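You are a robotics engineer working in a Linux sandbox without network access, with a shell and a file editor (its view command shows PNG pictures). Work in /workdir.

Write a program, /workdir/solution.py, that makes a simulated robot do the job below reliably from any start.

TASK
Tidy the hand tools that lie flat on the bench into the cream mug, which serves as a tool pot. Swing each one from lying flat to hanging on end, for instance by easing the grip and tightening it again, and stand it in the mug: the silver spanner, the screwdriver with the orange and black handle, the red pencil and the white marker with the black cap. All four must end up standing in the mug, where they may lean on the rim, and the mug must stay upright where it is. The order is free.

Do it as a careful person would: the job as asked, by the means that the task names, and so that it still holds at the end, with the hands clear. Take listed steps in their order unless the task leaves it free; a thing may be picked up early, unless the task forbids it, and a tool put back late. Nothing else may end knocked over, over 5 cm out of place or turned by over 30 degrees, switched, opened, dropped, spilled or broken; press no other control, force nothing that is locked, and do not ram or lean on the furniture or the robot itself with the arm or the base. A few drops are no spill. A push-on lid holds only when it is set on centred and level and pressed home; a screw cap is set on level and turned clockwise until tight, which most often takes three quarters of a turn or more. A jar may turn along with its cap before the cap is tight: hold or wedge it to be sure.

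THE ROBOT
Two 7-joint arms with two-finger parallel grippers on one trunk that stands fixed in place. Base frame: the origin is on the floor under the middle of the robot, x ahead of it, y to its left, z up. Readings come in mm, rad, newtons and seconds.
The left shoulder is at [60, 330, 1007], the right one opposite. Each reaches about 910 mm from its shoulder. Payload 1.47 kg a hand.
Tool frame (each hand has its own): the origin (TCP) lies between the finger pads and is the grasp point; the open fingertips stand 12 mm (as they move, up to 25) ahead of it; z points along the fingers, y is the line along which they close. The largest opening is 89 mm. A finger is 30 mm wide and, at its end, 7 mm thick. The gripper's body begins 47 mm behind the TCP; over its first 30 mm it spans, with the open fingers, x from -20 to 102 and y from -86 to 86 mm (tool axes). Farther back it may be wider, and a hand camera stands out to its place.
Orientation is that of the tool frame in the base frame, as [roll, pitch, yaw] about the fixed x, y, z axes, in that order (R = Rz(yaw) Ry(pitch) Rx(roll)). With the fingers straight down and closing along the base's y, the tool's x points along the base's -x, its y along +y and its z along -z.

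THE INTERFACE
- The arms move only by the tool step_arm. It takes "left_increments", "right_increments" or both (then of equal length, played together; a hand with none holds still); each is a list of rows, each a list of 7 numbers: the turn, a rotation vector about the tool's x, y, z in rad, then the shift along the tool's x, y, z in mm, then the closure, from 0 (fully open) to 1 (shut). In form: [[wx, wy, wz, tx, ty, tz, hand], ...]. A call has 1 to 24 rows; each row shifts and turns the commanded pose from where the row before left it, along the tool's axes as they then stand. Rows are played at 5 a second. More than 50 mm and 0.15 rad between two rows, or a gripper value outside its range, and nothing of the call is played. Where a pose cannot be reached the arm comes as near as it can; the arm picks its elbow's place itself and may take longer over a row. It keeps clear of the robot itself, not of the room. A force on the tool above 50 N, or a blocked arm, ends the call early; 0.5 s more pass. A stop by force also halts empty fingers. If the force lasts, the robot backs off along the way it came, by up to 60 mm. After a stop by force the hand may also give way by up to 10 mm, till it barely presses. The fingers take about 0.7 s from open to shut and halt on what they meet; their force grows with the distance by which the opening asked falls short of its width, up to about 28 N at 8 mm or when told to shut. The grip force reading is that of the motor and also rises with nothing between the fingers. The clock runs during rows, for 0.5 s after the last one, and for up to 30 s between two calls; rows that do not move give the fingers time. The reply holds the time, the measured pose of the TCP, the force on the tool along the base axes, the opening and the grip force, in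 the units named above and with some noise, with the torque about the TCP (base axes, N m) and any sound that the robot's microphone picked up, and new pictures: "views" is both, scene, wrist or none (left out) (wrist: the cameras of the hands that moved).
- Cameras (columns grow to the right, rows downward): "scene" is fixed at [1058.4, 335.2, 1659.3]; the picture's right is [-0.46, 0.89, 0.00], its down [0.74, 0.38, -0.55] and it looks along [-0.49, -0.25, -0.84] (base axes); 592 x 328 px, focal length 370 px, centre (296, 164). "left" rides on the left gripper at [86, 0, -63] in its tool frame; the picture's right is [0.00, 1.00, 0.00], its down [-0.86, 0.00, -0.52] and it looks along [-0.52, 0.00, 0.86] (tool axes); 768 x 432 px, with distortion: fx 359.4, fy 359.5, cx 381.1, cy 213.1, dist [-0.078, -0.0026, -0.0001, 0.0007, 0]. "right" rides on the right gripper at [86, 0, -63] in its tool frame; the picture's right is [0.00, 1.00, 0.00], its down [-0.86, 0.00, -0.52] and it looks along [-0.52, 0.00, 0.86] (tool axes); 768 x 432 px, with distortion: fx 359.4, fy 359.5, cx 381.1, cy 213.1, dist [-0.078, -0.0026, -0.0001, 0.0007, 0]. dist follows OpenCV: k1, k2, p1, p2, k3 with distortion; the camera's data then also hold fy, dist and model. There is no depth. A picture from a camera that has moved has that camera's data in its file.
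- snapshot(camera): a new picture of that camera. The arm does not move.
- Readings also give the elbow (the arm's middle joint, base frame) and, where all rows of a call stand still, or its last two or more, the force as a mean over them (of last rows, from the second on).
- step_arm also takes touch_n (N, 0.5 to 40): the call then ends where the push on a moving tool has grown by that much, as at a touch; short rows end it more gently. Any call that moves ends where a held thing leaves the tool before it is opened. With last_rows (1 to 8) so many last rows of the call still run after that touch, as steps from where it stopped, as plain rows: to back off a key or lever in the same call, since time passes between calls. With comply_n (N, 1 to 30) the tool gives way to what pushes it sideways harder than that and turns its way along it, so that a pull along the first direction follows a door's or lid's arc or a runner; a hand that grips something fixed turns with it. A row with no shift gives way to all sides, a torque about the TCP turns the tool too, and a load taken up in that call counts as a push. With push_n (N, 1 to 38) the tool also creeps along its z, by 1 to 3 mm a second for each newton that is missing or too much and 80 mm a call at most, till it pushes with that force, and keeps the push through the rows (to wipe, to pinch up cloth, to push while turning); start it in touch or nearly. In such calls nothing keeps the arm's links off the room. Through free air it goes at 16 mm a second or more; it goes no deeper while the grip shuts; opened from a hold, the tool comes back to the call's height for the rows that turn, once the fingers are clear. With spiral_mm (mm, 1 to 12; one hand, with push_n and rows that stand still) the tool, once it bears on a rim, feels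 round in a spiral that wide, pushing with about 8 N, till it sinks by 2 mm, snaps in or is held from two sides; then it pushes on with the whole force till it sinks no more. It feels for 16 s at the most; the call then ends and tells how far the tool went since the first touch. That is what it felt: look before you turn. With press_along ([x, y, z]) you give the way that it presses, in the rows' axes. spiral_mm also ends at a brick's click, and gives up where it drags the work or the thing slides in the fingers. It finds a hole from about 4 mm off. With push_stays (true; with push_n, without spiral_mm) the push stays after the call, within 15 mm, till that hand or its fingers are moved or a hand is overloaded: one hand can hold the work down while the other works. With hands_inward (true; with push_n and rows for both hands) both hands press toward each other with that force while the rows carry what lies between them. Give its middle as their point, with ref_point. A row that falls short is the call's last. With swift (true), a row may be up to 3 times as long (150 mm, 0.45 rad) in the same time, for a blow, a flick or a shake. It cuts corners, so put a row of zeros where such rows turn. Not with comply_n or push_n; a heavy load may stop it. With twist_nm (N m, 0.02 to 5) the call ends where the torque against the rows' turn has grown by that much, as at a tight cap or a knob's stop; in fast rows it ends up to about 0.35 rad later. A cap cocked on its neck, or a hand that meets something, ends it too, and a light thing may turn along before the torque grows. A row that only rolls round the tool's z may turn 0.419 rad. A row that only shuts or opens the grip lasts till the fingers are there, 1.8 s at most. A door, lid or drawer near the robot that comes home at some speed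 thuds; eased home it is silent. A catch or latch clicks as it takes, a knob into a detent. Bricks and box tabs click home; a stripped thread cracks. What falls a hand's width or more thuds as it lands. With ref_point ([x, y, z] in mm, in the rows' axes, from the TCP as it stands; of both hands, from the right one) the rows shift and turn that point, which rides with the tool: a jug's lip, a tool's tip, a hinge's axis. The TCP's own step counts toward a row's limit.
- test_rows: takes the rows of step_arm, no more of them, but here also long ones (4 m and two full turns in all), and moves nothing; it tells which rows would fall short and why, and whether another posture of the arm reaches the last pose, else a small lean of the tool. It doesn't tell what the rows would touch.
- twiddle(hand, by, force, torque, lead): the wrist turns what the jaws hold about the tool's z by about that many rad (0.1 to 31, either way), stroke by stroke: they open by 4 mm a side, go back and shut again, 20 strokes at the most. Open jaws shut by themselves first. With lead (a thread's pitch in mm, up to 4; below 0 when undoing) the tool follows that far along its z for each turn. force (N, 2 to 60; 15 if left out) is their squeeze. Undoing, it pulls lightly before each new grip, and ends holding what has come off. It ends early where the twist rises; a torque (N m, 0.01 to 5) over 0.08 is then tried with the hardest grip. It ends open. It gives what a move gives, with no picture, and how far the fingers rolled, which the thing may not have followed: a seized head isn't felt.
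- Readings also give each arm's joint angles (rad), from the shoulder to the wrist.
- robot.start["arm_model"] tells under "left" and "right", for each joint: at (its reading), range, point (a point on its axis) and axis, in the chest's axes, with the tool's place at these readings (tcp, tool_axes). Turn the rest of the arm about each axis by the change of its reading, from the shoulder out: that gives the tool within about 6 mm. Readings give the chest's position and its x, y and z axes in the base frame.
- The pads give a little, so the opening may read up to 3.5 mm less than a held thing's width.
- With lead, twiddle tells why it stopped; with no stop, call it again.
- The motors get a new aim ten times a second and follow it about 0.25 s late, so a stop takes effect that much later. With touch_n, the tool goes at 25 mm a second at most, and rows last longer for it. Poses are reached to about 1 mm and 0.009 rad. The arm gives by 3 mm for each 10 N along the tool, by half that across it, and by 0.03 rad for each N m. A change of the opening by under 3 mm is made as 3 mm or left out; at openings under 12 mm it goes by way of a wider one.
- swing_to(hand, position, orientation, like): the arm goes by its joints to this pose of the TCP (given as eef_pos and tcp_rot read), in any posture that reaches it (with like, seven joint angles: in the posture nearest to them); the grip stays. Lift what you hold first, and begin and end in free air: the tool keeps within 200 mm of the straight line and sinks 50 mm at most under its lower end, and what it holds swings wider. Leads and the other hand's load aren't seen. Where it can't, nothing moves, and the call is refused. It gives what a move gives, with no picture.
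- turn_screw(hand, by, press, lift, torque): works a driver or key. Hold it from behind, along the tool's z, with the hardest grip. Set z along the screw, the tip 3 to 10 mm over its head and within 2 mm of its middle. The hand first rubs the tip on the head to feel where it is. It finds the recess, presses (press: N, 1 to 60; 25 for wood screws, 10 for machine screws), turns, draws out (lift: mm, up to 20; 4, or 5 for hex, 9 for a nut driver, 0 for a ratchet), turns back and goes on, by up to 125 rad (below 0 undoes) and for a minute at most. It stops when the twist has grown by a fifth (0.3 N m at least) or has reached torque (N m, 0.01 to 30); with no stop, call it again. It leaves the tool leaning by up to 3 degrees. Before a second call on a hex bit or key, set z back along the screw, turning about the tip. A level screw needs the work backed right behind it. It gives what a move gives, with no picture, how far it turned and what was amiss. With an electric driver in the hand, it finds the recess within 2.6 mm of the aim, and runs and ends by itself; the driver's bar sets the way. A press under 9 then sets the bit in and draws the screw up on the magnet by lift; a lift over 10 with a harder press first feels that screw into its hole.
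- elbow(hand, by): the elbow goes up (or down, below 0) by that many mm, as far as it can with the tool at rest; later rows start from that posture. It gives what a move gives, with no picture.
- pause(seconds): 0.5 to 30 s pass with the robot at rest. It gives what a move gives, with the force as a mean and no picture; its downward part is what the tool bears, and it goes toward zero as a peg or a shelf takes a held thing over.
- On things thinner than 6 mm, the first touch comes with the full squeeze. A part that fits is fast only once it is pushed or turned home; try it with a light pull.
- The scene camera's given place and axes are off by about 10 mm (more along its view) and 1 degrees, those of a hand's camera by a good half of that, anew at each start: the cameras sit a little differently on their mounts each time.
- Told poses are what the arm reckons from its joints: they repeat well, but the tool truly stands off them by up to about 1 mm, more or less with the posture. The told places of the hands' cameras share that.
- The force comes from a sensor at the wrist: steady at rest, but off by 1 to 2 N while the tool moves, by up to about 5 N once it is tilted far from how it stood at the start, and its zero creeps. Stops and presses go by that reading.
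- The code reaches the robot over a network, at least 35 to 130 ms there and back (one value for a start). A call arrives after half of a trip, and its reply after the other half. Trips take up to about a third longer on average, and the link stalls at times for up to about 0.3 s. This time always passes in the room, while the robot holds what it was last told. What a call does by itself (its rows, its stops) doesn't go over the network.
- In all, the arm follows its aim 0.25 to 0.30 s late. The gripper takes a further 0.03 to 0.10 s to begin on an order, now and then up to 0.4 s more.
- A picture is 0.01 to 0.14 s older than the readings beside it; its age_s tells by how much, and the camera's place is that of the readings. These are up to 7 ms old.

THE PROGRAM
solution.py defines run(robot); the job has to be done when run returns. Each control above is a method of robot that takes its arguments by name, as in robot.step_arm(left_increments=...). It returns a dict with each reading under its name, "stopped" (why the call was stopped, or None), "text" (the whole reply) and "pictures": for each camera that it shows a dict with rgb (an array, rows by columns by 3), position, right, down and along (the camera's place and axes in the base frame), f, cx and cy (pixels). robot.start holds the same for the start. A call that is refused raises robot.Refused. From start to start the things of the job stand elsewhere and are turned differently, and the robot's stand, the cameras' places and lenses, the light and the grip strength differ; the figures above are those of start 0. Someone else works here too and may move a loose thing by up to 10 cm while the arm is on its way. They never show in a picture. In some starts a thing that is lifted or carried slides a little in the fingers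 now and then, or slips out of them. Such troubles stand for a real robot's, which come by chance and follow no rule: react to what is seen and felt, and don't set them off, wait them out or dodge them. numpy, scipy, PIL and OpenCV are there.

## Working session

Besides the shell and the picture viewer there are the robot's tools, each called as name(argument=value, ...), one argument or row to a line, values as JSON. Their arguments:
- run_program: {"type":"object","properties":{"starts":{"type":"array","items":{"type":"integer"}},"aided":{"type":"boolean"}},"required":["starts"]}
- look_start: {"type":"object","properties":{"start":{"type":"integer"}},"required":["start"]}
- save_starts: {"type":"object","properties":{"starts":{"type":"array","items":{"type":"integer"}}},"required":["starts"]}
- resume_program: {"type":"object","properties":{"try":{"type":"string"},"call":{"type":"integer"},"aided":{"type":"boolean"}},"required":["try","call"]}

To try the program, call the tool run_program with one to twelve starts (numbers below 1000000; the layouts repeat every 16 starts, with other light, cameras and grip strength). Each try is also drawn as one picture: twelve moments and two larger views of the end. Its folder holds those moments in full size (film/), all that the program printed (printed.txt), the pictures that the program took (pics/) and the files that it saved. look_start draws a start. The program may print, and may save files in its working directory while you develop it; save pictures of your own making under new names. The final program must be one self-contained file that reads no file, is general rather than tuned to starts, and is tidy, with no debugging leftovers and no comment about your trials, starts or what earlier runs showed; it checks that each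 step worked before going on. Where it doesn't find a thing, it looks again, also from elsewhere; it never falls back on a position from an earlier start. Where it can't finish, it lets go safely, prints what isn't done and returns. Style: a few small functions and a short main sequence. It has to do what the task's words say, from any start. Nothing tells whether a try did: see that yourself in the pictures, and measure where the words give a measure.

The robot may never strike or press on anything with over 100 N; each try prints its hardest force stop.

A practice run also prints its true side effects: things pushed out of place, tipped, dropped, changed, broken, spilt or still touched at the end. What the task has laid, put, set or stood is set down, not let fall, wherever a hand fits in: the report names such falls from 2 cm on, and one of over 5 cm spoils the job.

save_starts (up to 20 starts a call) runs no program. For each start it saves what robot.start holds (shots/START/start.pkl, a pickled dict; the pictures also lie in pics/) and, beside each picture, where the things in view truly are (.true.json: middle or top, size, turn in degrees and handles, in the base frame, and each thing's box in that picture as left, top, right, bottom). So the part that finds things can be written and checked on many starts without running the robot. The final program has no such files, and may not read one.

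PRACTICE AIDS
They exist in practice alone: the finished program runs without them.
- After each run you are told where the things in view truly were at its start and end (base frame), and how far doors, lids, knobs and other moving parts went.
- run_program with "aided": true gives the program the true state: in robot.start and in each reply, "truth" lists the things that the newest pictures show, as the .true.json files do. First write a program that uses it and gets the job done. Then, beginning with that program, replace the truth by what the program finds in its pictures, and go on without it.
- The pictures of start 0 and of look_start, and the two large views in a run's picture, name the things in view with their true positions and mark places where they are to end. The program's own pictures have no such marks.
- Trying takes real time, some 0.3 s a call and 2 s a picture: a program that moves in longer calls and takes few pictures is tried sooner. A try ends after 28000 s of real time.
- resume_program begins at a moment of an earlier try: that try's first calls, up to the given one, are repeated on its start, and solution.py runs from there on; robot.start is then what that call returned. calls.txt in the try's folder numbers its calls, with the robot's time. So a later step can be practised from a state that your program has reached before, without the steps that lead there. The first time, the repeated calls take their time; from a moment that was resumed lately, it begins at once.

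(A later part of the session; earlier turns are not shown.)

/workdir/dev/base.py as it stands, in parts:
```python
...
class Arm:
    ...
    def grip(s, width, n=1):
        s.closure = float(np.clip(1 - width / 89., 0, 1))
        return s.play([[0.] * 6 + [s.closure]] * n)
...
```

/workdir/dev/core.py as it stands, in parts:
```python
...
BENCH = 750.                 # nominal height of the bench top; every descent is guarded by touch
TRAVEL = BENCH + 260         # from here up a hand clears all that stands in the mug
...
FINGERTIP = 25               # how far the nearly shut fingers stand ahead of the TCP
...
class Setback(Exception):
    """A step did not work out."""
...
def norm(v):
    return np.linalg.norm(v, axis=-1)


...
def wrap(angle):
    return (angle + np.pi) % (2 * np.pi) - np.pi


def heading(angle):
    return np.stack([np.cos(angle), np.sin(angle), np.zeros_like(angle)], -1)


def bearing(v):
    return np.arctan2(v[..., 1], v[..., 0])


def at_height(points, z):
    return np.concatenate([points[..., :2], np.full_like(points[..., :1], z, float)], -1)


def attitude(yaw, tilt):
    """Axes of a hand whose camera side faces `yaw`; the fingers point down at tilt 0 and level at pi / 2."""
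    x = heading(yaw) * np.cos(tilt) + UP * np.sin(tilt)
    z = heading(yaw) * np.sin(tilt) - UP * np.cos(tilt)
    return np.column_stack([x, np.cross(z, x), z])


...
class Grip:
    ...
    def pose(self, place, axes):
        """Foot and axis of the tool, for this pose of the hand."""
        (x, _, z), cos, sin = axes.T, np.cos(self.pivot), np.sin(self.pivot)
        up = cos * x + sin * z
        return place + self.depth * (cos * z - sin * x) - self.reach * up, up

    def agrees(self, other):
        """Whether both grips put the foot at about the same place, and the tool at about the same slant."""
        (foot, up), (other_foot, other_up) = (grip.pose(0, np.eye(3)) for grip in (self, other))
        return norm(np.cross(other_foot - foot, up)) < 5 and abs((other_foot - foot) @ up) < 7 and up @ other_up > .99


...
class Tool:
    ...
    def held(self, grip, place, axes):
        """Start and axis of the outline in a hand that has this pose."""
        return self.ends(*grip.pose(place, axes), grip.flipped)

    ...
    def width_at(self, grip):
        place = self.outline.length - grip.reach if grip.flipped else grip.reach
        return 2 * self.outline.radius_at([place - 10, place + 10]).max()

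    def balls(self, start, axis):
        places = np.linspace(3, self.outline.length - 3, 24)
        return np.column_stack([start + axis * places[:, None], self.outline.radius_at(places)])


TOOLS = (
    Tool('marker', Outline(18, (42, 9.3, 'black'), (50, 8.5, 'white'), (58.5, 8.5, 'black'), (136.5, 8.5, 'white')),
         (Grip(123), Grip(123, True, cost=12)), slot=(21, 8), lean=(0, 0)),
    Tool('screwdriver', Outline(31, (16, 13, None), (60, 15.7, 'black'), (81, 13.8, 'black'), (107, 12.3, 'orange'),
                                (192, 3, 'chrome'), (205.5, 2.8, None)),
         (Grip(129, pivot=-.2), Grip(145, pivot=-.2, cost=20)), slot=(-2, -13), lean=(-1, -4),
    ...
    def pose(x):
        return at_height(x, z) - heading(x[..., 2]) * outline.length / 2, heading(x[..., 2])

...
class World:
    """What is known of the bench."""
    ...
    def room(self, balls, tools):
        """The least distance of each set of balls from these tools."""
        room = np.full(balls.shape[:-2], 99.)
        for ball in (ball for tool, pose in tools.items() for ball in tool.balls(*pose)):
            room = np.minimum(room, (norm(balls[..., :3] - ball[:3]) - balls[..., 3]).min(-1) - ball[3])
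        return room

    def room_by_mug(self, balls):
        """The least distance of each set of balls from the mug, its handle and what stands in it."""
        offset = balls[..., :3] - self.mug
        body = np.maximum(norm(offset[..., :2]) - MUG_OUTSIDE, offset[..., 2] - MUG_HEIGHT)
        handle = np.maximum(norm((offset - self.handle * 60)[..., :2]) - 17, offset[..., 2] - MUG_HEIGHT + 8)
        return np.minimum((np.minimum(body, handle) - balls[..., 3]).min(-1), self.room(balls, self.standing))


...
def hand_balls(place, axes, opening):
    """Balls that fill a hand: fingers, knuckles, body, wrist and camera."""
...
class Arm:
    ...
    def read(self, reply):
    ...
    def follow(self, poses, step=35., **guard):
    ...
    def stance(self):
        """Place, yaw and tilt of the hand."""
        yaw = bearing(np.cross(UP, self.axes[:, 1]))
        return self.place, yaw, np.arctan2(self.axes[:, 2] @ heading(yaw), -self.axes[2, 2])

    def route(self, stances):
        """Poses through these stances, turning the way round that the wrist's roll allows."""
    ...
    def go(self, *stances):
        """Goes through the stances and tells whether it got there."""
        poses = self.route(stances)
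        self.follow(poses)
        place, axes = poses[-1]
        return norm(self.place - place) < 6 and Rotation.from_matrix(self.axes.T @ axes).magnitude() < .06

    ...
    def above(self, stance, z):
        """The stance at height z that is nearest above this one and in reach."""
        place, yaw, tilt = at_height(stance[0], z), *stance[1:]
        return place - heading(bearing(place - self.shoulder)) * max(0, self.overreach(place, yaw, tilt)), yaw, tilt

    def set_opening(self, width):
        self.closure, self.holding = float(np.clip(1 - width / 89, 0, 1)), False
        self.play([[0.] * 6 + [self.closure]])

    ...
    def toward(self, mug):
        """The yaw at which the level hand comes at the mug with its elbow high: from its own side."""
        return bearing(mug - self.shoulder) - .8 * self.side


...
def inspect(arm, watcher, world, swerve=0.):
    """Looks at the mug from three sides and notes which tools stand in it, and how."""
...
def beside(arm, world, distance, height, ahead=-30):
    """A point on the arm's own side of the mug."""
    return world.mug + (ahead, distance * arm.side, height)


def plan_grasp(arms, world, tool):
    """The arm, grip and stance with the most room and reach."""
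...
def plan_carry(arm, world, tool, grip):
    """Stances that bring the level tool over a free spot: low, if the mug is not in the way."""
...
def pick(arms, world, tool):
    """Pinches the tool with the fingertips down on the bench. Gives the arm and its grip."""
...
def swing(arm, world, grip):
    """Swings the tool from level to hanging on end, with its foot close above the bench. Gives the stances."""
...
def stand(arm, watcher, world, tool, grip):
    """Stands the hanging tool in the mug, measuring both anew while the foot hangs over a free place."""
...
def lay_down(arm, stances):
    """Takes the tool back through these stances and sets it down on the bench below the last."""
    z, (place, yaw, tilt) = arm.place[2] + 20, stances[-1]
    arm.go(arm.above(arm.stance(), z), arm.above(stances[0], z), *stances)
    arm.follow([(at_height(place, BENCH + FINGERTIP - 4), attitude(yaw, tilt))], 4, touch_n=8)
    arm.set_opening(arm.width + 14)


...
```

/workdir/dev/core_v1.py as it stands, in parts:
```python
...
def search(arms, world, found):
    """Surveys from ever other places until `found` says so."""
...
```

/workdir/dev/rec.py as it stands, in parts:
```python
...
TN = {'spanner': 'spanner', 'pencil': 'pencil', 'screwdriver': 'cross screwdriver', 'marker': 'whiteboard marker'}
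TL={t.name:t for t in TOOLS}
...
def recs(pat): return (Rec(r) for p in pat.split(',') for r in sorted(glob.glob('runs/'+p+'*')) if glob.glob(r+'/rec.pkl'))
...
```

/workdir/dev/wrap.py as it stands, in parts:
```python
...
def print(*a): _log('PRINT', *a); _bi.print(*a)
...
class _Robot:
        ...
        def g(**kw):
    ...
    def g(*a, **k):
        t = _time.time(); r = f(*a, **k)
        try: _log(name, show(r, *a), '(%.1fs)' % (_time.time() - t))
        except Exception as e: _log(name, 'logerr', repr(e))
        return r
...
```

View /workdir/tmp/a.png

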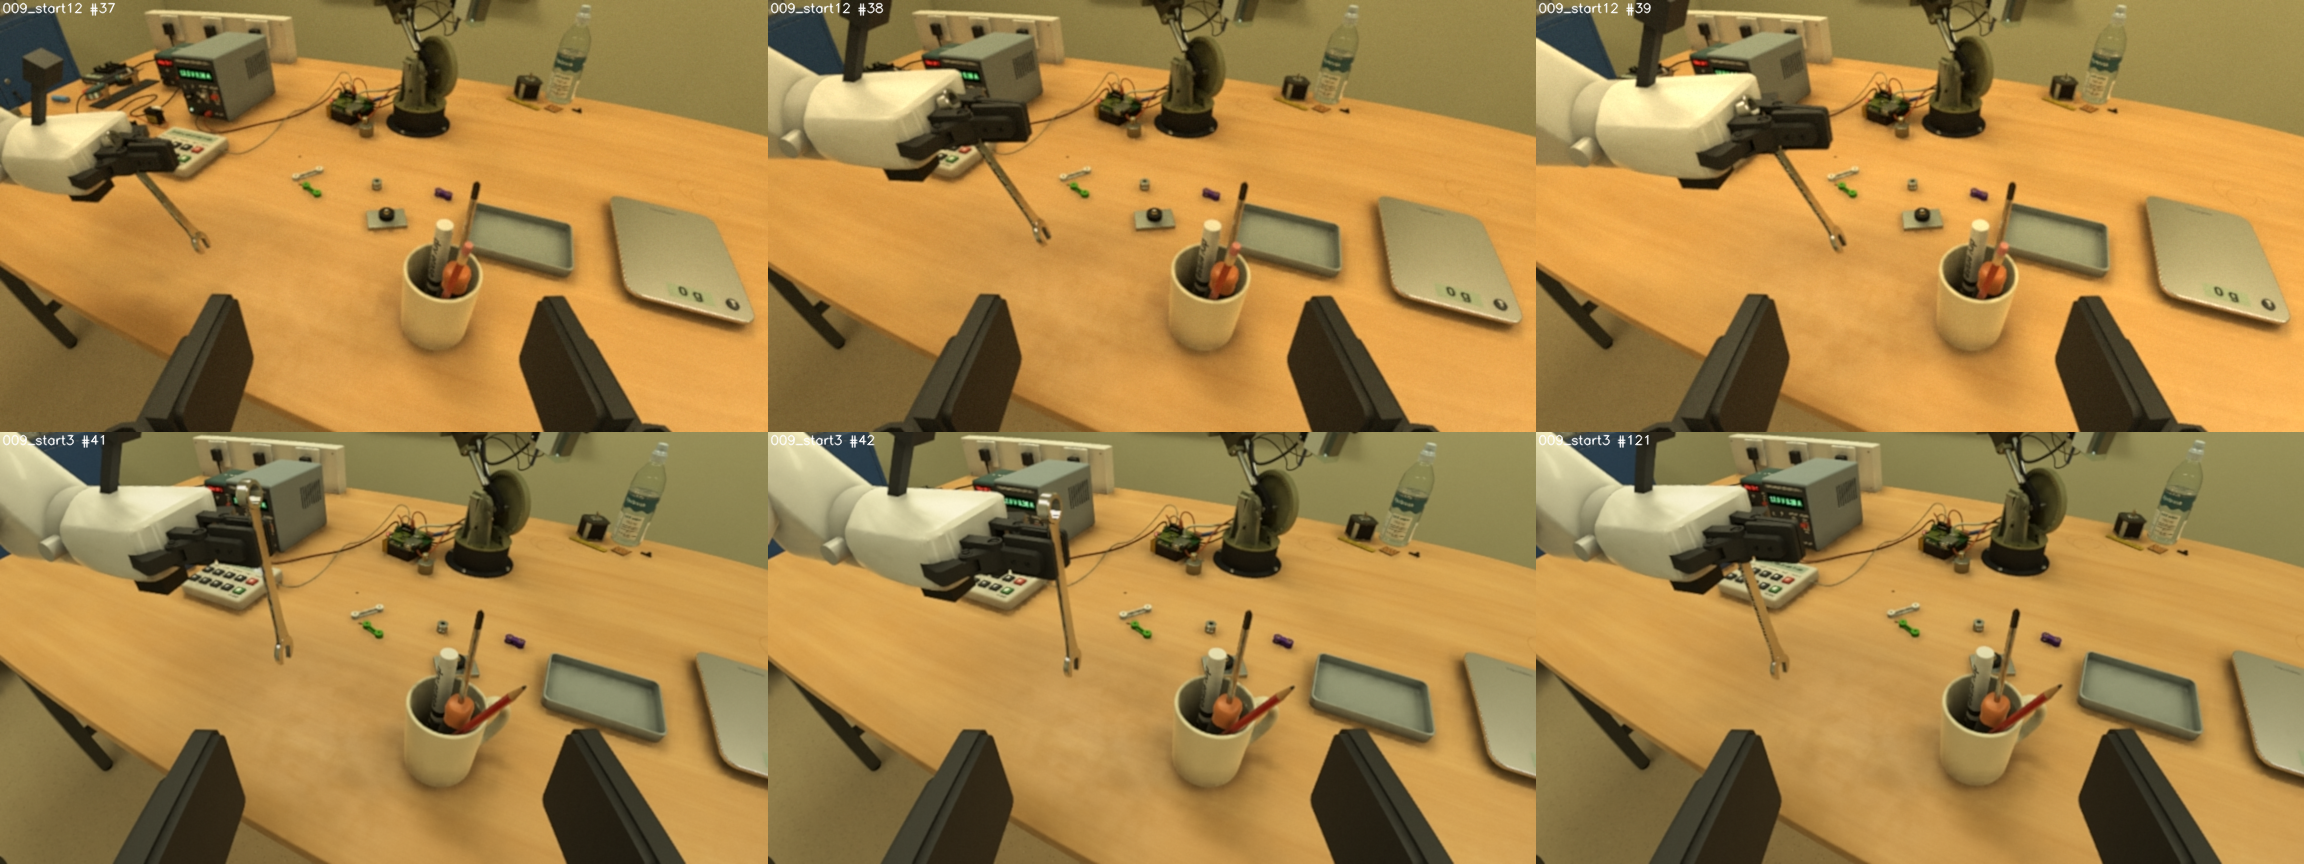

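```bash
cd /workdir; head -c 1500 runs/009_start3/calls.txt; echo; cat > dev/picks.py <<'E'
import glob,re,sys
for f in sorted(glob.glob('runs/00[789]*/log.txt')+glob.glob('runs/01*/log.txt')):
    L=open(f).read().split('\n')
    for i,l in enumerate(L):
        if 'plan_carry' in l:
            tool=[x for x in L[:i] if 'find_lying' in x][-1]; g=[x for x in L[:i] if 'plan_grasp' in x][-1]
            if tool.split()[3] not in sys.argv[1]: continue
            m=lambda s:re.search(r'\[ ?(-?\d+) +(-?\d+) +(\d+)\] w ([\d.]+).*F \[(.*?)\]',s)
            a,b=m(L[i-2]),m(L[i-1]); rest=[]
            for x in L[i+1:]:
                if 'PRINT' in x: rest.append(x.split(': ',1)[-1][:22]); break
                if ' lower ' in x: rest.append('ok'); break
                r=m(x)
                if r and float(r[4])<40 and (not rest or abs(float(r[4])-float(rest[-1]))>.4): rest.append(r[4])
            print(f[5:-8].ljust(12),re.search(r'\((.*?)\)',g)[1][:10].ljust(10),'yaw',g.split('yaw')[1].split()[0].rjust(4),'z',a[3],'STOP' in L[i-2],b[3],'w',b[4],'F',b[5].ljust(12),'err',re.search(r'err \[(.*?)\]',tool)[1].ljust(15),rest[:5])
E
python3 dev/picks.py spanner; python3 dev/picks.py screwdriver
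```

```text
1 2.6 s step_arm
2 5.2 s step_arm
3 10.6 s step_arm
4 12.1 s step_arm
5 12.1 s snapshot
6 15.1 s step_arm
7 15.2 s snapshot
8 18.3 s step_arm
9 18.4 s snapshot
10 21.6 s step_arm
11 21.6 s snapshot
12 23.6 s step_arm
13 26.3 s swing_to
14 27.1 s step_arm
15 33.4 s step_arm
16 34.6 s step_arm
17 34.6 s snapshot
18 37.6 s step_arm
19 37.7 s snapshot
20 40.7 s step_arm
21 40.8 s snapshot
22 43.3 s step_arm
23 43.5 s snapshot
24 44.8 s step_arm
25 47.6 s swing_to
26 48.4 s step_arm
27 60.0 s step_arm
28 62.0 s step_arm
29 63.6 s step_arm
30 63.6 s snapshot
31 64.9 s step_arm
32 66.9 s step_arm
33 69.0 s step_arm
34 69.9 s step_arm
35 75.2 s step_arm
36 76.0 s elbow
37 79.4 s step_arm
38 83.2 s swing_to
39 83.3 s snapshot
40 84.9 s step_arm
41 85.0 s snapshot
42 86.2 s step_arm
43 86.3 s snapshot
44 88.5 s step_arm
45 88.6 s snapshot
46 93.5 s step_arm
47 96.1 s step_arm
48 97.1 s step_arm
49 98.9 s step_arm
50 100.3 s step_arm
51 101.7 s step_arm
52 102.5 s swing_to
53 102.5 s snapshot
54 106.3 s swing_to
55 107.1 s step_arm
56 108.3 s step_arm
57 108.4 s snapshot
58 110.2 s step_arm
59 110.2 s snapshot
60 112.1 s swing_to
61 112.9 s step_arm
62 114.9 s step_arm
63 118.7 s step_arm
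64 120.3 s step_arm
65 120.4 s snapshot
66 121.7 s step_arm
67 123.7 s step_arm
68 126.1 s step_arm
69 129.0 s swing_to
70 130.8 s step_arm
71 131.5 s swing_to
72 132.3 s step_arm
73 135.9 s step_arm
74 135.9 s snapshot
75 138.9 s step_arm
76 139.0 s snapshot
77 142.2 s step_arm
78 142.2 s snapshot
79 
007_start0   126, False yaw   91 z 775 True 776 w 13.2 F -1. -1. -0.  err -0.8 -4.6  0.   ['13.2', 'ok']
007_start1   126, False yaw  -13 z 775 True 775 w 13.3 F  0. -0.  0.  err -2.6 -0.4  0.   ['13.3', 'ok']
007_start4   126, False yaw  -12 z 775 True 775 w 13.2 F -0. -0.  0.  err -2.6  0.6  0.   ['13.2', '0.0', 'it slipped out of the ']
007_start4   126, False yaw  -33 z 775 True 775 w 13.2 F -0.  0.  0.  err -1.9  1.4  0.   ['13.2', 'ok']
007_start6   126, False yaw   80 z 775 True 775 w 13.2 F -0.  0.  1.  err -2.4 -4.   0.   ['13.2', 'ok']
008_start10  126, False yaw   81 z 775 True 775 w 13.1 F 0. 0. 1.     err -2.6 -3.2  0.   ['13.1', 'ok']
008_start11  126, False yaw  -76 z 776 True 776 w 13.2 F -0.  0.  0.  err -0.7  2.1  0.   ['13.2', '0.0', 'it slipped out of the ']
008_start11  126, False yaw  -57 z 776 True 776 w 13.2 F 0. 0. 0.     err -0.9  1.7  0.   ['13.2', 'ok']
008_start12  126, False yaw  -80 z 775 True 775 w 13.2 F -1. -0.  2.  err 0.8 2.9 0.      ['13.2', 'ok']
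008_start13  126, False yaw   88 z 775 True 776 w 13.1 F -0. -0. -0.  err -0.1 -3.2  0.   ['13.1', 'ok']
008_start14  112, True  yaw  -75 z 775 True 775 w 14.8 F  0. -0.  0.  err -1.   3.1  0.   ['0.0', 'it slipped out of the ']
008_start14  112, True  yaw  -80 z 775 True 775 w 14.8 F 1. 0. 1.     err -0.5  2.6  0.   ['14.8', 'ok']
008_start15  126, False yaw  -17 z 775 True 775 w 13.2 F -0. -0.  0.  err -2.7 -0.   0.   ['13.2', 'ok']
008_start2   126, False yaw   81 z 775 True 775 w 13.2 F  0. -1. -0.  err -2.3 -5.6  0.   ['13.2', 'ok']
008_start3   126, False yaw -138 z 775 True 776 w 13.3 F  0.  0. -0.  err 1.1 0.8 0.      ['13.3', '15.1', '5.5', 'it slipped out of the ']
008_start5   126, False yaw   79 z 776 True 776 w 13.3 F 0. 0. 1.     err -1.3 -2.3  0.   ['13.3', 'ok']
008_start7   126, False yaw  -98 z 775 True 775 w 13.3 F  0.  0. -0.  err 1.6 4.8 0.      ['13.3', 'ok']
008_start8   126, False yaw   97 z 776 True 776 w 13.2 F 0. 0. 1.     err  0.9 -1.9  0.   ['13.2', 'ok']
008_start9   112, True  yaw   82 z 775 True 775 w 14.8 F -0.  0.  0.  err  1.  -2.7  0.   ['14.8', 'ok']
009_start11  126, False yaw  -75 z 776 True 776 w 13.2 F 1. 0. 0.     err -0.5  2.2  0.   ['13.2', 'ok']
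009_start12  126, False yaw  -78 z 775 True 775 w 13.2 F -0. -0.  0.  err 0.5 3.7 0.      ['13.2', '6.3', '0.0', 'it slipped out of the ']
009_start3   126, False yaw -138 z 776 True 776 w 13.3 F -0.  0.  0.  err 0.7 0.4 0.      ['13.3', '12.8', '13.3', '27.3', 'it is not seen to hang']
009_start3   126, False yaw -101 z 776 True 776 w 13.3 F  0. -0.  0.  err 0.2 1.7 0.      ['13.3', '27.3', 'it is not seen to hang']
009_start3   126, False yaw -102 z 775 True 775 w 13.3 F -0.  0.  1.  err 0.9 2.7 0.      ['13.3', '0.0', 'it slipped out of the ']
009_start3   126, False yaw  -88 z 776 True 776 w 13.3 F -0. -0.  1.  err -0.6  1.2  0.   ['0.0', 'it slipped out of the ']
009_start3   126, False yaw  -90 z 776 True 776 w 13.3 F -0.  0.  0.  err -0.7  1.3  0.   ['0.0', 'it slipped out of the ']
009_start3   126, False yaw  -89 z 775 True 776 w 13.3 F -0.  0.  0.  err -0.3  1.7  0.   ['0.0', 'it slipped out of the ']
009_start3   126, False yaw  -88 z 775 True 776 w 13.3 F 0. 0. 0.     err -0.8  1.7  0.   ['13.3', '4.3', '6.1', '19.7', 'it is not seen to hang']
009_start3   126, False yaw -101 z 775 True 776 w 13.3 F  0. -0.  0.  err 0.2 1.4 0.      ['13.3', '27.3', 'it is not seen to hang']
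009_start3   126, False yaw -101 z 775 True 776 w 13.3 F  1.  0. -0.  err 0.3 2.  0.      ['13.3', '27.3', 'it is not seen to hang']
009_start3   126, False yaw -102 z 775 True 776 w 13.3 F -0.  0.  1.  err -0.1  1.3  0.   ['13.3', '27.3', 'it is not seen to hang']
009_start3   126, False yaw -102 z 775 True 776 w 13.3 F 0. 0. 0.     err 0.8 1.5 0.      ['13.3', '4.1', '17.7', 'it is not seen to hang']
009_start4   126, False yaw  -12 z 775 True 775 w 13.2 F -0. -0.  0.  err -2.8  0.2  0.   ['13.2', 'ok']
009_start7   126, False yaw  -99 z 775 True 776 w 13.3 F  0.  0. -0.  err 1.7 4.4 0.      ['13.3', 'ok']
007_start0   129, False yaw  -16 z 778 True 778 w 6.0 F -0. -0. -0.  err 2.9 1.2 0.5     ['6.0', 'ok']
007_start1   129, False yaw  -90 z 778 True 778 w 6.1 F -0. -0.  0.  err 0.4 1.9 0.5     ['6.1', 'ok']
007_start4   129, False yaw  -90 z 778 True 777 w 6.0 F -0.  0. -0.  err 1.3 4.1 0.5     ['6.0', 'ok']
007_start6   129, False yaw -137 z 778 True 778 w 6.0 F -1.  0. -0.  err 6.6 4.8 0.5     ['6.0', 'ok']
008_start10  129, False yaw -103 z 778 True 778 w 5.9 F  0. -0.  0.  err 0.3 1.6 0.5     ['5.9', 'ok']
008_start11  129, False yaw   86 z 778 True 778 w 6.0 F  0. -0. -0.  err  0.8 -2.5  0.5  ['6.0', 'ok']
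008_start12  129, False yaw  -89 z 777 True 777 w 6.1 F -1. -0.  0.  err 0.5 0.9 0.5     ['6.1', '0.0', 'it slipped out of the ']
008_start12  129, False yaw  105 z 777 True 777 w 6.1 F  0.  0. -0.  err -1.1 -1.   0.5  ['6.1', '0.0', 'it slipped out of the ']
008_start13  129, False yaw  -89 z 778 True 778 w 6.1 F  0. -0.  0.  err -0.   4.2  0.5  ['6.1', 'ok']
008_start14  129, False yaw  -89 z 777 True 776 w 6.0 F -0. -0.  0.  err -0.3  0.7  0.5  ['6.0', 'ok']
008_start15  129, False yaw   -8 z 777 True 777 w 6.0 F  0. -0. -0.  err 0.9 1.2 0.5     ['6.0', 'ok']
008_start2   129, False yaw  164 z 778 True 778 w 6.0 F  0.  0. -0.  err  5.5 -2.6  0.5  ['6.0', 'ok']
008_start3   129, False yaw  -83 z 777 True 777 w 6.1 F -1.  0.  0.  err -1.9  1.4  0.5  ['0.0', 'it slipped out of the ']
008_start5   129, False yaw  162 z 778 True 778 w 5.9 F -0. -0. -0.  err  1.  -0.7  0.5  ['5.9', 'ok']
008_start7   129, False yaw   81 z 778 True 778 w 5.9 F  0. -0.  0.  err  0.8 -0.8  0.5  ['5.9', 'ok']
008_start8   129, False yaw   87 z 778 True 778 w 6.0 F  0. -0.  0.  err  0.1 -1.2  0.5  ['6.0', 'ok']
008_start9   129, False yaw   91 z 777 True 777 w 5.9 F -1.  0.  0.  err -0.8 -0.4  0.5  ['5.9', 'ok']
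009_start11  129, False yaw   86 z 778 True 777 w 6.0 F -0. -0. -0.  err 1.  0.5 0.5     ['6.0', 'ok']
009_start12  145, False yaw  -73 z 778 True 778 w 6.1 F -0.  0. -0.  err  5.7 -1.   3.5  ['6.1', 'ok']
009_start14  129, False yaw  -89 z 776 True 776 w 6.0 F -0.  0.  0.  err -0.3  1.1  0.5  ['6.0', '0.0', 'it slipped out of the ']
009_start14  129, False yaw  102 z 776 True 776 w 6.0 F  0. -0. -0.  err  4.5 -2.5 -0.5  ['0.0', 'it slipped out of the ']
009_start14  129, False yaw  102 z 776 True 776 w 6.0 F -0.  0. -0.  err  4.9 -1.4  2.5  ['0.0', 'it slipped out of the ']
009_start14  129, False yaw  123 z 776 True 776 w 6.0 F  0. -0. -0.  err 1.4 1.8 7.5     ['6.0', '5.6', '0.0', 'it slipped out of the ']
009_start3   145, False yaw  -82 z 777 True 777 w 6.1 F 0. 0. 0.     err -0.  -2.   0.5  ['6.1', 'ok']
009_start4   129, False yaw  -90 z 778 True 778 w 6.0 F 0. 0. 0.     err 0.9 4.1 0.5     ['0.0', 'it slipped out of the ']
009_start4   129, False yaw  -84 z 778 True 777 w 6.0 F -0. -0.  0.  err -0.1  5.3  0.5  ['6.0', 'ok']
009_start7   129, False yaw   81 z 778 True 778 w 5.9 F  0. -0.  0.  err  0.8 -0.2  0.5  ['5.9', 'ok']
```

```bash
cd /workdir; cat > solution.py <<'E'
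def run(robot):
    for i in range(2):
        r = robot.snapshot(camera='scene')
        print(r['clock'], [(t['name'], t['centre'], t.get('yaw')) for t in r['truth'] if t['name'] in ('spanner', 'pencil')])
        robot.snapshot(camera='left')
        robot.pause(seconds=1)
E
```

```text
(no output)
```

resume_program(
  try="009_start14",
  call=202,
  aided=true,
)

```text
start 14: the program crashed; ended at 370 s after 1 calls; force stops 0; side effects: spanner on the floor; picture: runs/010_start14/film.png
truly, at the start (base frame, mm): spanner middle [556.0, 321.0, 754.0], turned -76.0 degrees; mug middle [662.0, 52.0, 797.0], turned -80.0 degrees; cross screwdriver middle [590.0, -150.0, 765.0], turned -90.0 degrees; pencil middle [690.0, 430.0, 754.0], turned -131.0 degrees; whiteboard marker middle [677.0, -176.0, 759.0], turned -90.0 degrees
truly, at the end (base frame, mm): spanner middle [255.0, 152.0, 36.0], turned 46.0 degrees; mug middle [662.0, 52.0, 797.0], turned -80.0 degrees; cross screwdriver middle [655.0, 60.0, 858.0], turned 87.0 degrees; pencil middle [596.0, 372.0, 754.0], turned 126.0 degrees; whiteboard marker middle [678.0, 76.0, 834.0], turned 38.0 degrees; short printed finger link middle [825.0, 305.0, 754.0], turned -114.0 degrees; long printed finger link middle [865.0, 335.0, 754.0], turned -38.0 degrees; thumb nut middle [800.0, 160.0, 764.0], turned -63.0 degrees; clamp plate middle [800.0, 160.0, 762.0], turned -63.0 degrees; black marker cap middle [677.0, 77.0, 777.0], turned 38.0 degrees; home key middle [797.0, 554.0, 778.0], slid to -0.0 (shut 0.0, open 2.0); toothed pulley middle [875.0, 205.0, 758.0], turned -90.0 degrees; shutter key middle [831.0, 554.0, 778.0], slid to -0.0 (shut 0.0, open 2.0); tilt down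 key middle [797.0, 582.0, 778.0], slid to -0.0 (shut 0.0, open 2.0); tilt up key middle [831.0, 582.0, 778.0], slid to -0.0 (shut 0.0, open 2.0); elbow down key middle [797.0, 610.0, 778.0], slid to -0.0 (shut 0.0, open 2.0)
truly, parts that move: home key slides from 0 (shut) to 2 (open) mm: -0 at the start, -0 to -0 on the way, -0 at the end; shutter key slides from 0 (shut) to 2 (open) mm: -0 at the start, -0 to -0 on the way, -0 at the end; tilt down key slides from 0 (shut) to 2 (open) mm: -0 at the start, -0 to -0 on the way, -0 at the end; tilt up key slides from 0 (shut) to 2 (open) mm: -0 at the start, -0 to -0 on the way, -0 at the end; elbow down key slides from 0 (shut) to 2 (open) mm: -0 at the start, -0 to -0 on the way, -0 at the end; parts scale tare button slides from 0 (shut) to 2 (open) mm: -0 at the start, -0 to -0 on the way, -0 at the end; tight bore of the green idler wheel slides from 0 (shut) to 5 (open) mm: 0 at the start, 0 to 0 on the way, 0 at the end; lens focus ring turns from 0 (shut) to 120 (open) degrees: 0 at the start, 0 to 0 on the way, 0 at the end
Traceback (most recent call last):
  File "solution.py", line 4, in run
    print(r['clock'], [(t['name'], t['centre'], t.get('yaw')) for t in r['truth'] if t['name'] in ('spanner', 'pencil')])
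          ~^^^^^^^^^
KeyError: 'clock'
```

```bash
cd /workdir; cat dev/core.py > solution.py; cat >> solution.py <<'E'


def run(robot):
    robot.start.setdefault('arm_model', {'left': {'point': [[60, 330, 0]]}})
    arm = Arm(robot, 'left'); arm.closure = 1.
    place, yaw, tilt = arm.stance(); spot = np.array([627., 329., 830.])
    poses = arm.route([(at_height(place, 830.), yaw, tilt), (at_height(place, 830.), yaw, tilt), (spot, yaw, tilt)])
    for part in (poses[:5], poses[5:7], poses[7:]):
        print(arm.follow(part), arm.place, arm.width)
        r = robot.snapshot(camera='scene')
        print([(t['name'], t['centre'], t.get('yaw')) for t in r['truth'] if t['name'] in ('spanner', 'pencil')])
        robot.snapshot(camera='left')
E
```

```text
(no output)
```

resume_program(
  try="009_start14",
  call=201,
  aided=true,
)

```text
start 14: the program ran to its end; ended at 368 s after 9 calls; force stops 0; side effects: pencil is still touched; picture: runs/011_start14/film.png
truly, at the start (base frame, mm): spanner middle [556.0, 321.0, 754.0], turned -76.0 degrees; mug middle [662.0, 52.0, 797.0], turned -80.0 degrees; cross screwdriver middle [590.0, -150.0, 765.0], turned -90.0 degrees; pencil middle [690.0, 430.0, 754.0], turned -131.0 degrees; whiteboard marker middle [677.0, -176.0, 759.0], turned -90.0 degrees
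truly, at the end (base frame, mm): spanner middle [534.0, 307.0, 754.0], turned -95.0 degrees; mug middle [662.0, 52.0, 797.0], turned -80.0 degrees; cross screwdriver middle [655.0, 60.0, 858.0], turned 87.0 degrees; pencil middle [593.0, 286.0, 782.0], turned -130.0 degrees; whiteboard marker middle [678.0, 76.0, 834.0], turned 38.0 degrees; thumb nut middle [800.0, 160.0, 764.0], turned -63.0 degrees; clamp plate middle [800.0, 160.0, 762.0], turned -63.0 degrees; toothed pulley middle [875.0, 205.0, 758.0], turned -90.0 degrees; home key middle [797.0, 554.0, 778.0], slid to -0.0 (shut 0.0, open 2.0); shutter key middle [831.0, 554.0, 778.0], slid to -0.0 (shut 0.0, open 2.0); tilt down key middle [797.0, 582.0, 778.0], slid to -0.0 (shut 0.0, open 2.0); tilt up key middle [831.0, 582.0, 778.0], slid to -0.0 (shut 0.0, open 2.0); elbow down key middle [797.0, 610.0, 778.0], slid to -0.0 (shut 0.0, open 2.0); elbow up key middle [831.0, 610.0, 778.0], slid to -0.0 (shut 0.0, open 2.0); jog pendant middle [835.0, 610.0, 763.0], turned -90.0 degrees; lift down key middle [797.0, 638.0, 778.0], slid to -0.0 (shut 0.0, open 2.0)
truly, parts that move: home key slides from 0 (shut) to 2 (open) mm: -0 at the start, -0 to -0 on the way, -0 at the end; shutter key slides from 0 (shut) to 2 (open) mm: -0 at the start, -0 to -0 on the way, -0 at the end; tilt down key slides from 0 (shut) to 2 (open) mm: -0 at the start, -0 to -0 on the way, -0 at the end; tilt up key slides from 0 (shut) to 2 (open) mm: -0 at the start, -0 to -0 on the way, -0 at the end; elbow down key slides from 0 (shut) to 2 (open) mm: -0 at the start, -0 to -0 on the way, -0 at the end; parts scale tare button slides from 0 (shut) to 2 (open) mm: -0 at the start, -0 to -0 on the way, -0 at the end; tight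 bore of the green idler wheel slides from 0 (shut) to 5 (open) mm: 0 at the start, 0 to 0 on the way, 0 at the end; lens focus ring turns from 0 (shut) to 120 (open) degrees: 0 at the start, 0 to 0 on the way, 0 at the end
None [694.2 424.4 828.9] 7.7
[('spanner', [556.0, 321.0, 754.0], -76.0), ('pencil', [660.0, 382.0, 782.0], -130.0)]
None [661.1 377.7 829.8] 7.7
[('spanner', [555.0, 321.0, 754.0], -76.0), ('pencil', [627.0, 336.0, 781.0], -130.0)]
None [626.9 328.4 830.2] 7.7
[('spanner', [534.0, 307.0, 754.0], -95.0), ('pencil', [593.0, 286.0, 782.0], -130.0)]
```

```bash
cd /workdir; cat > dev/ed.py <<'E'
class Ed:
    def __init__(s,f='dev/core.py'): s.f=f; s.s=open(f).read()
    def rep(s,a,b): assert s.s.count(a)==1,(s.s.count(a),a); s.s=s.s.replace(a,b)
    def between(s,a,b,new):
        assert s.s.count(a)==1,(s.s.count(a),a); i=s.s.index(a); j=s.s.index(b,i) if b else len(s.s); s.s=s.s[:i]+new+s.s[j:]
    def save(s): open(s.f,'w').write(s.s)
E
python3 - <<'E'
import sys; sys.path.insert(0,'dev')
from ed import Ed
e=Ed()
e.between("    def agrees(","@dataclass(frozen=True, eq",'''    def agrees(self, other, within):
        """Whether both grips put the foot at about the same place, and the tool at about the same slant."""
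        (foot, up), (other_foot, other_up) = (grip.pose(0, np.eye(3)) for grip in (self, other))
        across, along = norm(np.cross(other_foot - foot, up)), abs((other_foot - foot) @ up)
        return max(across, .7 * along, 35 * norm(other_up - up)) < within


''')
e.rep("if grip.agrees(seen):","if grip.agrees(seen, 10):")
e.rep("not grip.agrees(seen):","not grip.agrees(seen, 5):")
e.rep("self.closure, self.holding, self.fix = 0., False, None","self.closure, self.held_width, self.fix = 0., None, None")
e.rep("""        if self.holding and self.width < 1.5:
            self.holding = False
            raise Setback('it slipped out of the fingers')
""","""        if self.held_width and abs(self.width - self.held_width) > 4:
            raise Setback('it has slipped')
""")
e.rep("self.closure, self.holding = float(np.clip(1 - width / 89, 0, 1)), False","self.closure, self.held_width = float(np.clip(1 - width / 89, 0, 1)), None")
e.rep("    arm.holding = True\n","    arm.held_width = arm.width\n")
e.rep("        if arm.holding:\n","        if arm.held_width:\n")
e.between("def plan_spot","def plan_slot",'''def plan_carry(arm, world, tool, grip):
    """Stances that bring the level tool over free bench beside the mug: low, unless it might droop onto something."""
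    place, yaw, tilt = arm.stance()
    last_yaw, plans = arm.toward(world.mug) - .4 * arm.side, []
    for ahead, distance, aside, height in product((-30, 10, -60), (320, 280, 360), (0, 100), (70, 140, 260)):
        spot = beside(arm, world, distance, 0, ahead) + heading(last_yaw) * (grip.reach - tool.outline.length / 2)
        way = (place, yaw), (place + (0, aside * arm.side, 0), yaw), (spot, yaw), (spot, last_yaw)
        stances = [arm.above((*over, tilt), BENCH + height) for over in way]
        stances.append(arm.above(stances[-1], BENCH + 70))
        poses = arm.route(stances)[1:]
        hands = np.array([hand_balls(*pose, arm.width) for pose in poses])
        drooping = np.array([tool.balls(*tool.held(grip, *pose)) for pose in poses])
        drooping[..., 2] = np.maximum(drooping[..., 2] - 70, BENCH + 5)
        cost = (.3 * height + .05 * aside + .1 * np.hypot(ahead + 30, distance - 320)
                + .2 * max(0, 20 - world.room_by_mug(np.hstack([hands, drooping])).min()) ** 2
                + np.maximum(0, 15 - world.room(drooping, world.lying)).sum())
        plans.append((cost, stances))
    return min(plans, key=lambda plan: plan[0])[1]


''')
e.between("def lay_down","def transfer",'''def lay_down(arm, stances):
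    """Goes back through these stances and sets the tool down. It opens there even when the fingers seem empty."""
    arm.held_width, z, (place, yaw, tilt) = None, arm.place[2] + 20, stances[-1]
    for stance in (arm.above(arm.stance(), z), arm.above(stances[0], z), *stances):
        any(arm.go(stance) for _ in range(3))
    if arm.width > 2:
        arm.follow([(at_height(place, BENCH + FINGERTIP - 4), attitude(yaw, tilt))], 4, touch_n=8)
    arm.set_opening(55)


''')
e.save()
E
cat > dev/t9.py <<'E'
# carry plans in all layouts
from kin import *
from rec import recs, TN, TL
import types, time
robot=types.SimpleNamespace(start=S); arms=[Arm(robot,'left'),Arm(robot,'right')]
for R in recs('008,007'):
    w=World(); w.mug=[c for c in R.calls if c['kind']=='mug'][0]['r'][0]; w.handle=heading(np.radians(R.calls[0]['truth']['mug']['yaw']))
    for t in TOOLS: w.lying[t]=max([c for c in R.calls if c['kind']=='lying' and c['tool']==t.name][:2],key=lambda c:c['r'][1])['r'][0]
    out=[]
    for t in TOOLS:
        a,g,(p,y,tl)=plan_grasp(arms,w,t); a.place,a.axes,a.width=p,attitude(y,tl),t.width_at(g); a.roll=wrap(y-bearing(p-a.shoulder)); del w.lying[t]
        t0=time.time(); st=plan_carry(a,w,t,replace(g,depth=25-t.outline.thickness/2))
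        out.append('%s%s h%d as%d %s'%(t.name[:3],'*'*g.makeshift,st[0][0][2]-BENCH,abs(st[1][0][1]-st[0][0][1]),(st[-1][0]-w.mug)[:2].round().astype(int)))
    print(R.name.ljust(12),' | '.join(o.ljust(25) for o in out),'%.2fs'%(time.time()-t0))
E
python3 dev/t9.py
```

```text
008_start10  mar h70 as0 [  -9 -309]   | scr h70 as0 [ -39 -295]   | pen h70 as97 [-53 301]    | spa h70 as0 [-26 282]     0.17s
008_start11  mar h70 as0 [  -1 -266]   | scr h70 as0 [ -35 -294]   | pen h140 as0 [-34 261]    | spa h70 as0 [-33 282]     0.08s
008_start12  mar h140 as0 [  -3 -267]  | scr h70 as0 [ -36 -294]   | pen h70 as0 [-37 261]     | spa h70 as0 [-34 282]     0.08s
008_start13  mar h140 as0 [  -8 -308]  | scr h70 as0 [ -39 -295]   | pen h140 as0 [ 12 261]    | spa h70 as0 [-29 282]     0.16s
008_start14  mar h140 as0 [ -42 -267]  | scr h70 as0 [ -36 -294]   | pen h140 as0 [-32 261]    | spa h70 as0 [-31 282]     0.18s
008_start15  mar h70 as0 [ -35 -265]   | scr h70 as0 [ -32 -294]   | pen h70 as100 [-41 301]   | spa h70 as0 [-37 283]     0.11s
008_start2   mar h70 as0 [ -39 -266]   | scr h70 as0 [ -34 -294]   | pen h70 as0 [-32 261]     | spa h70 as0 [-31 282]     0.18s
008_start3   mar h140 as0 [ -47 -268]  | scr h70 as0 [ -38 -295]   | pen h70 as0 [ -3 302]     | spa h70 as0 [-38 283]     0.10s
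008_start5   mar h70 as0 [ -67 -266]   | scr h70 as0 [ -34 -294]   | pen h70 as0 [-35 261]     | spa h70 as0 [-33 282]     0.17s
008_start7   mar h70 as0 [ -30 -225]   | scr h70 as0 [ -30 -294]   | pen h70 as0 [-43 262]     | spa h70 as0 [-38 283]     0.08s
008_start8   mar h140 as0 [ -38 -266]  | scr h70 as0 [ -34 -294]   | pen h140 as0 [  4 261]    | spa h70 as0 [-34 282]     0.17s
008_start9   mar h70 as0 [  -1 -226]   | scr h70 as0 [ -35 -294]   | pen h70 as0 [-29 261]     | spa h70 as0 [-30 296]     0.17s
007_start0   mar h70 as0 [ -41 -266]   | scr h70 as0 [ -35 -294]   | pen h70 as0 [  9 261]     | spa h70 as0 [-31 282]     0.17s
007_start1   mar h140 as0 [ -41 -266]  | scr h70 as0 [ -35 -294]   | pen h70 as0 [-31 261]     | spa h140 as0 [-31 282]    0.11s
007_start4   mar h70 as0 [   3 -266]   | scr h70 as0 [ -34 -294]   | pen h70 as0 [-35 261]     | spa h70 as0 [-33 282]     0.11s
007_start6   mar h70 as0 [  -8 -308]   | scr h70 as0 [ -39 -295]   | pen h70 as0 [ 13 301]     | spa h70 as0 [-28 282]     0.17s
```

```bash
cd /workdir; python3 - <<'E'
import sys; sys.path.insert(0,'dev')
from ed import Ed
e=Ed()
e.between("def lay_down","def tidy",'''def lay_down(arm, world, stances):
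    """Goes through these stances and sets the tool down. It opens only there, even if the fingers seem empty."""
    arm.held_width, (place, yaw, tilt) = None, stances[-1]
    z = TRAVEL + 30 if norm((arm.place - world.mug)[:2]) < 110 else arm.place[2]
    for stance in (arm.above(arm.stance(), z), arm.above(stances[0], z), *stances):
        any(arm.go(stance) for _ in range(3))
    if arm.width > 2:
        arm.follow([(at_height(place, BENCH + FINGERTIP - 4), attitude(yaw, tilt))], 4, touch_n=8)
    arm.set_opening(55)


def transfer(arms, world, tool):
    """One attempt at taking a tool from the bench to the mug."""
    arm, grip = pick(arms, world, tool)
    watcher, way_to_spot = arms[1 - arms.index(arm)], plan_carry(arm, world, tool, grip)
    try:
        if not arm.go(*way_to_spot):
            raise Setback('the hand does not get to a free spot')
        way_to_spot = way_to_spot[-1:]
        if grip.makeshift:
            raise Setback('it is first moved to where the hand has room')
        way_to_spot = swing(arm, world, grip)[::-1] + way_to_spot
        stand(arm, watcher, world, tool, grip)
    finally:
        if arm.held_width:
            lay_down(arm, world, way_to_spot)
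    inspect(arm, watcher, world)


''')
e.save()
E
cat dev/core.py dev/wrap.py > solution.py; grep -h 'REFUSED\|SHORT' runs/009*/log.txt | cut -c1-200
```

```text
174  317.3 SHORT left [ 551.  295. 1070.] [-73.  90.] by [  8. -30. -78.] 0.0
 71  141.9 SHORT right [ 621. -216. 1070.] [103. -11.] by [   2.   -7. -221.] 0.0
```

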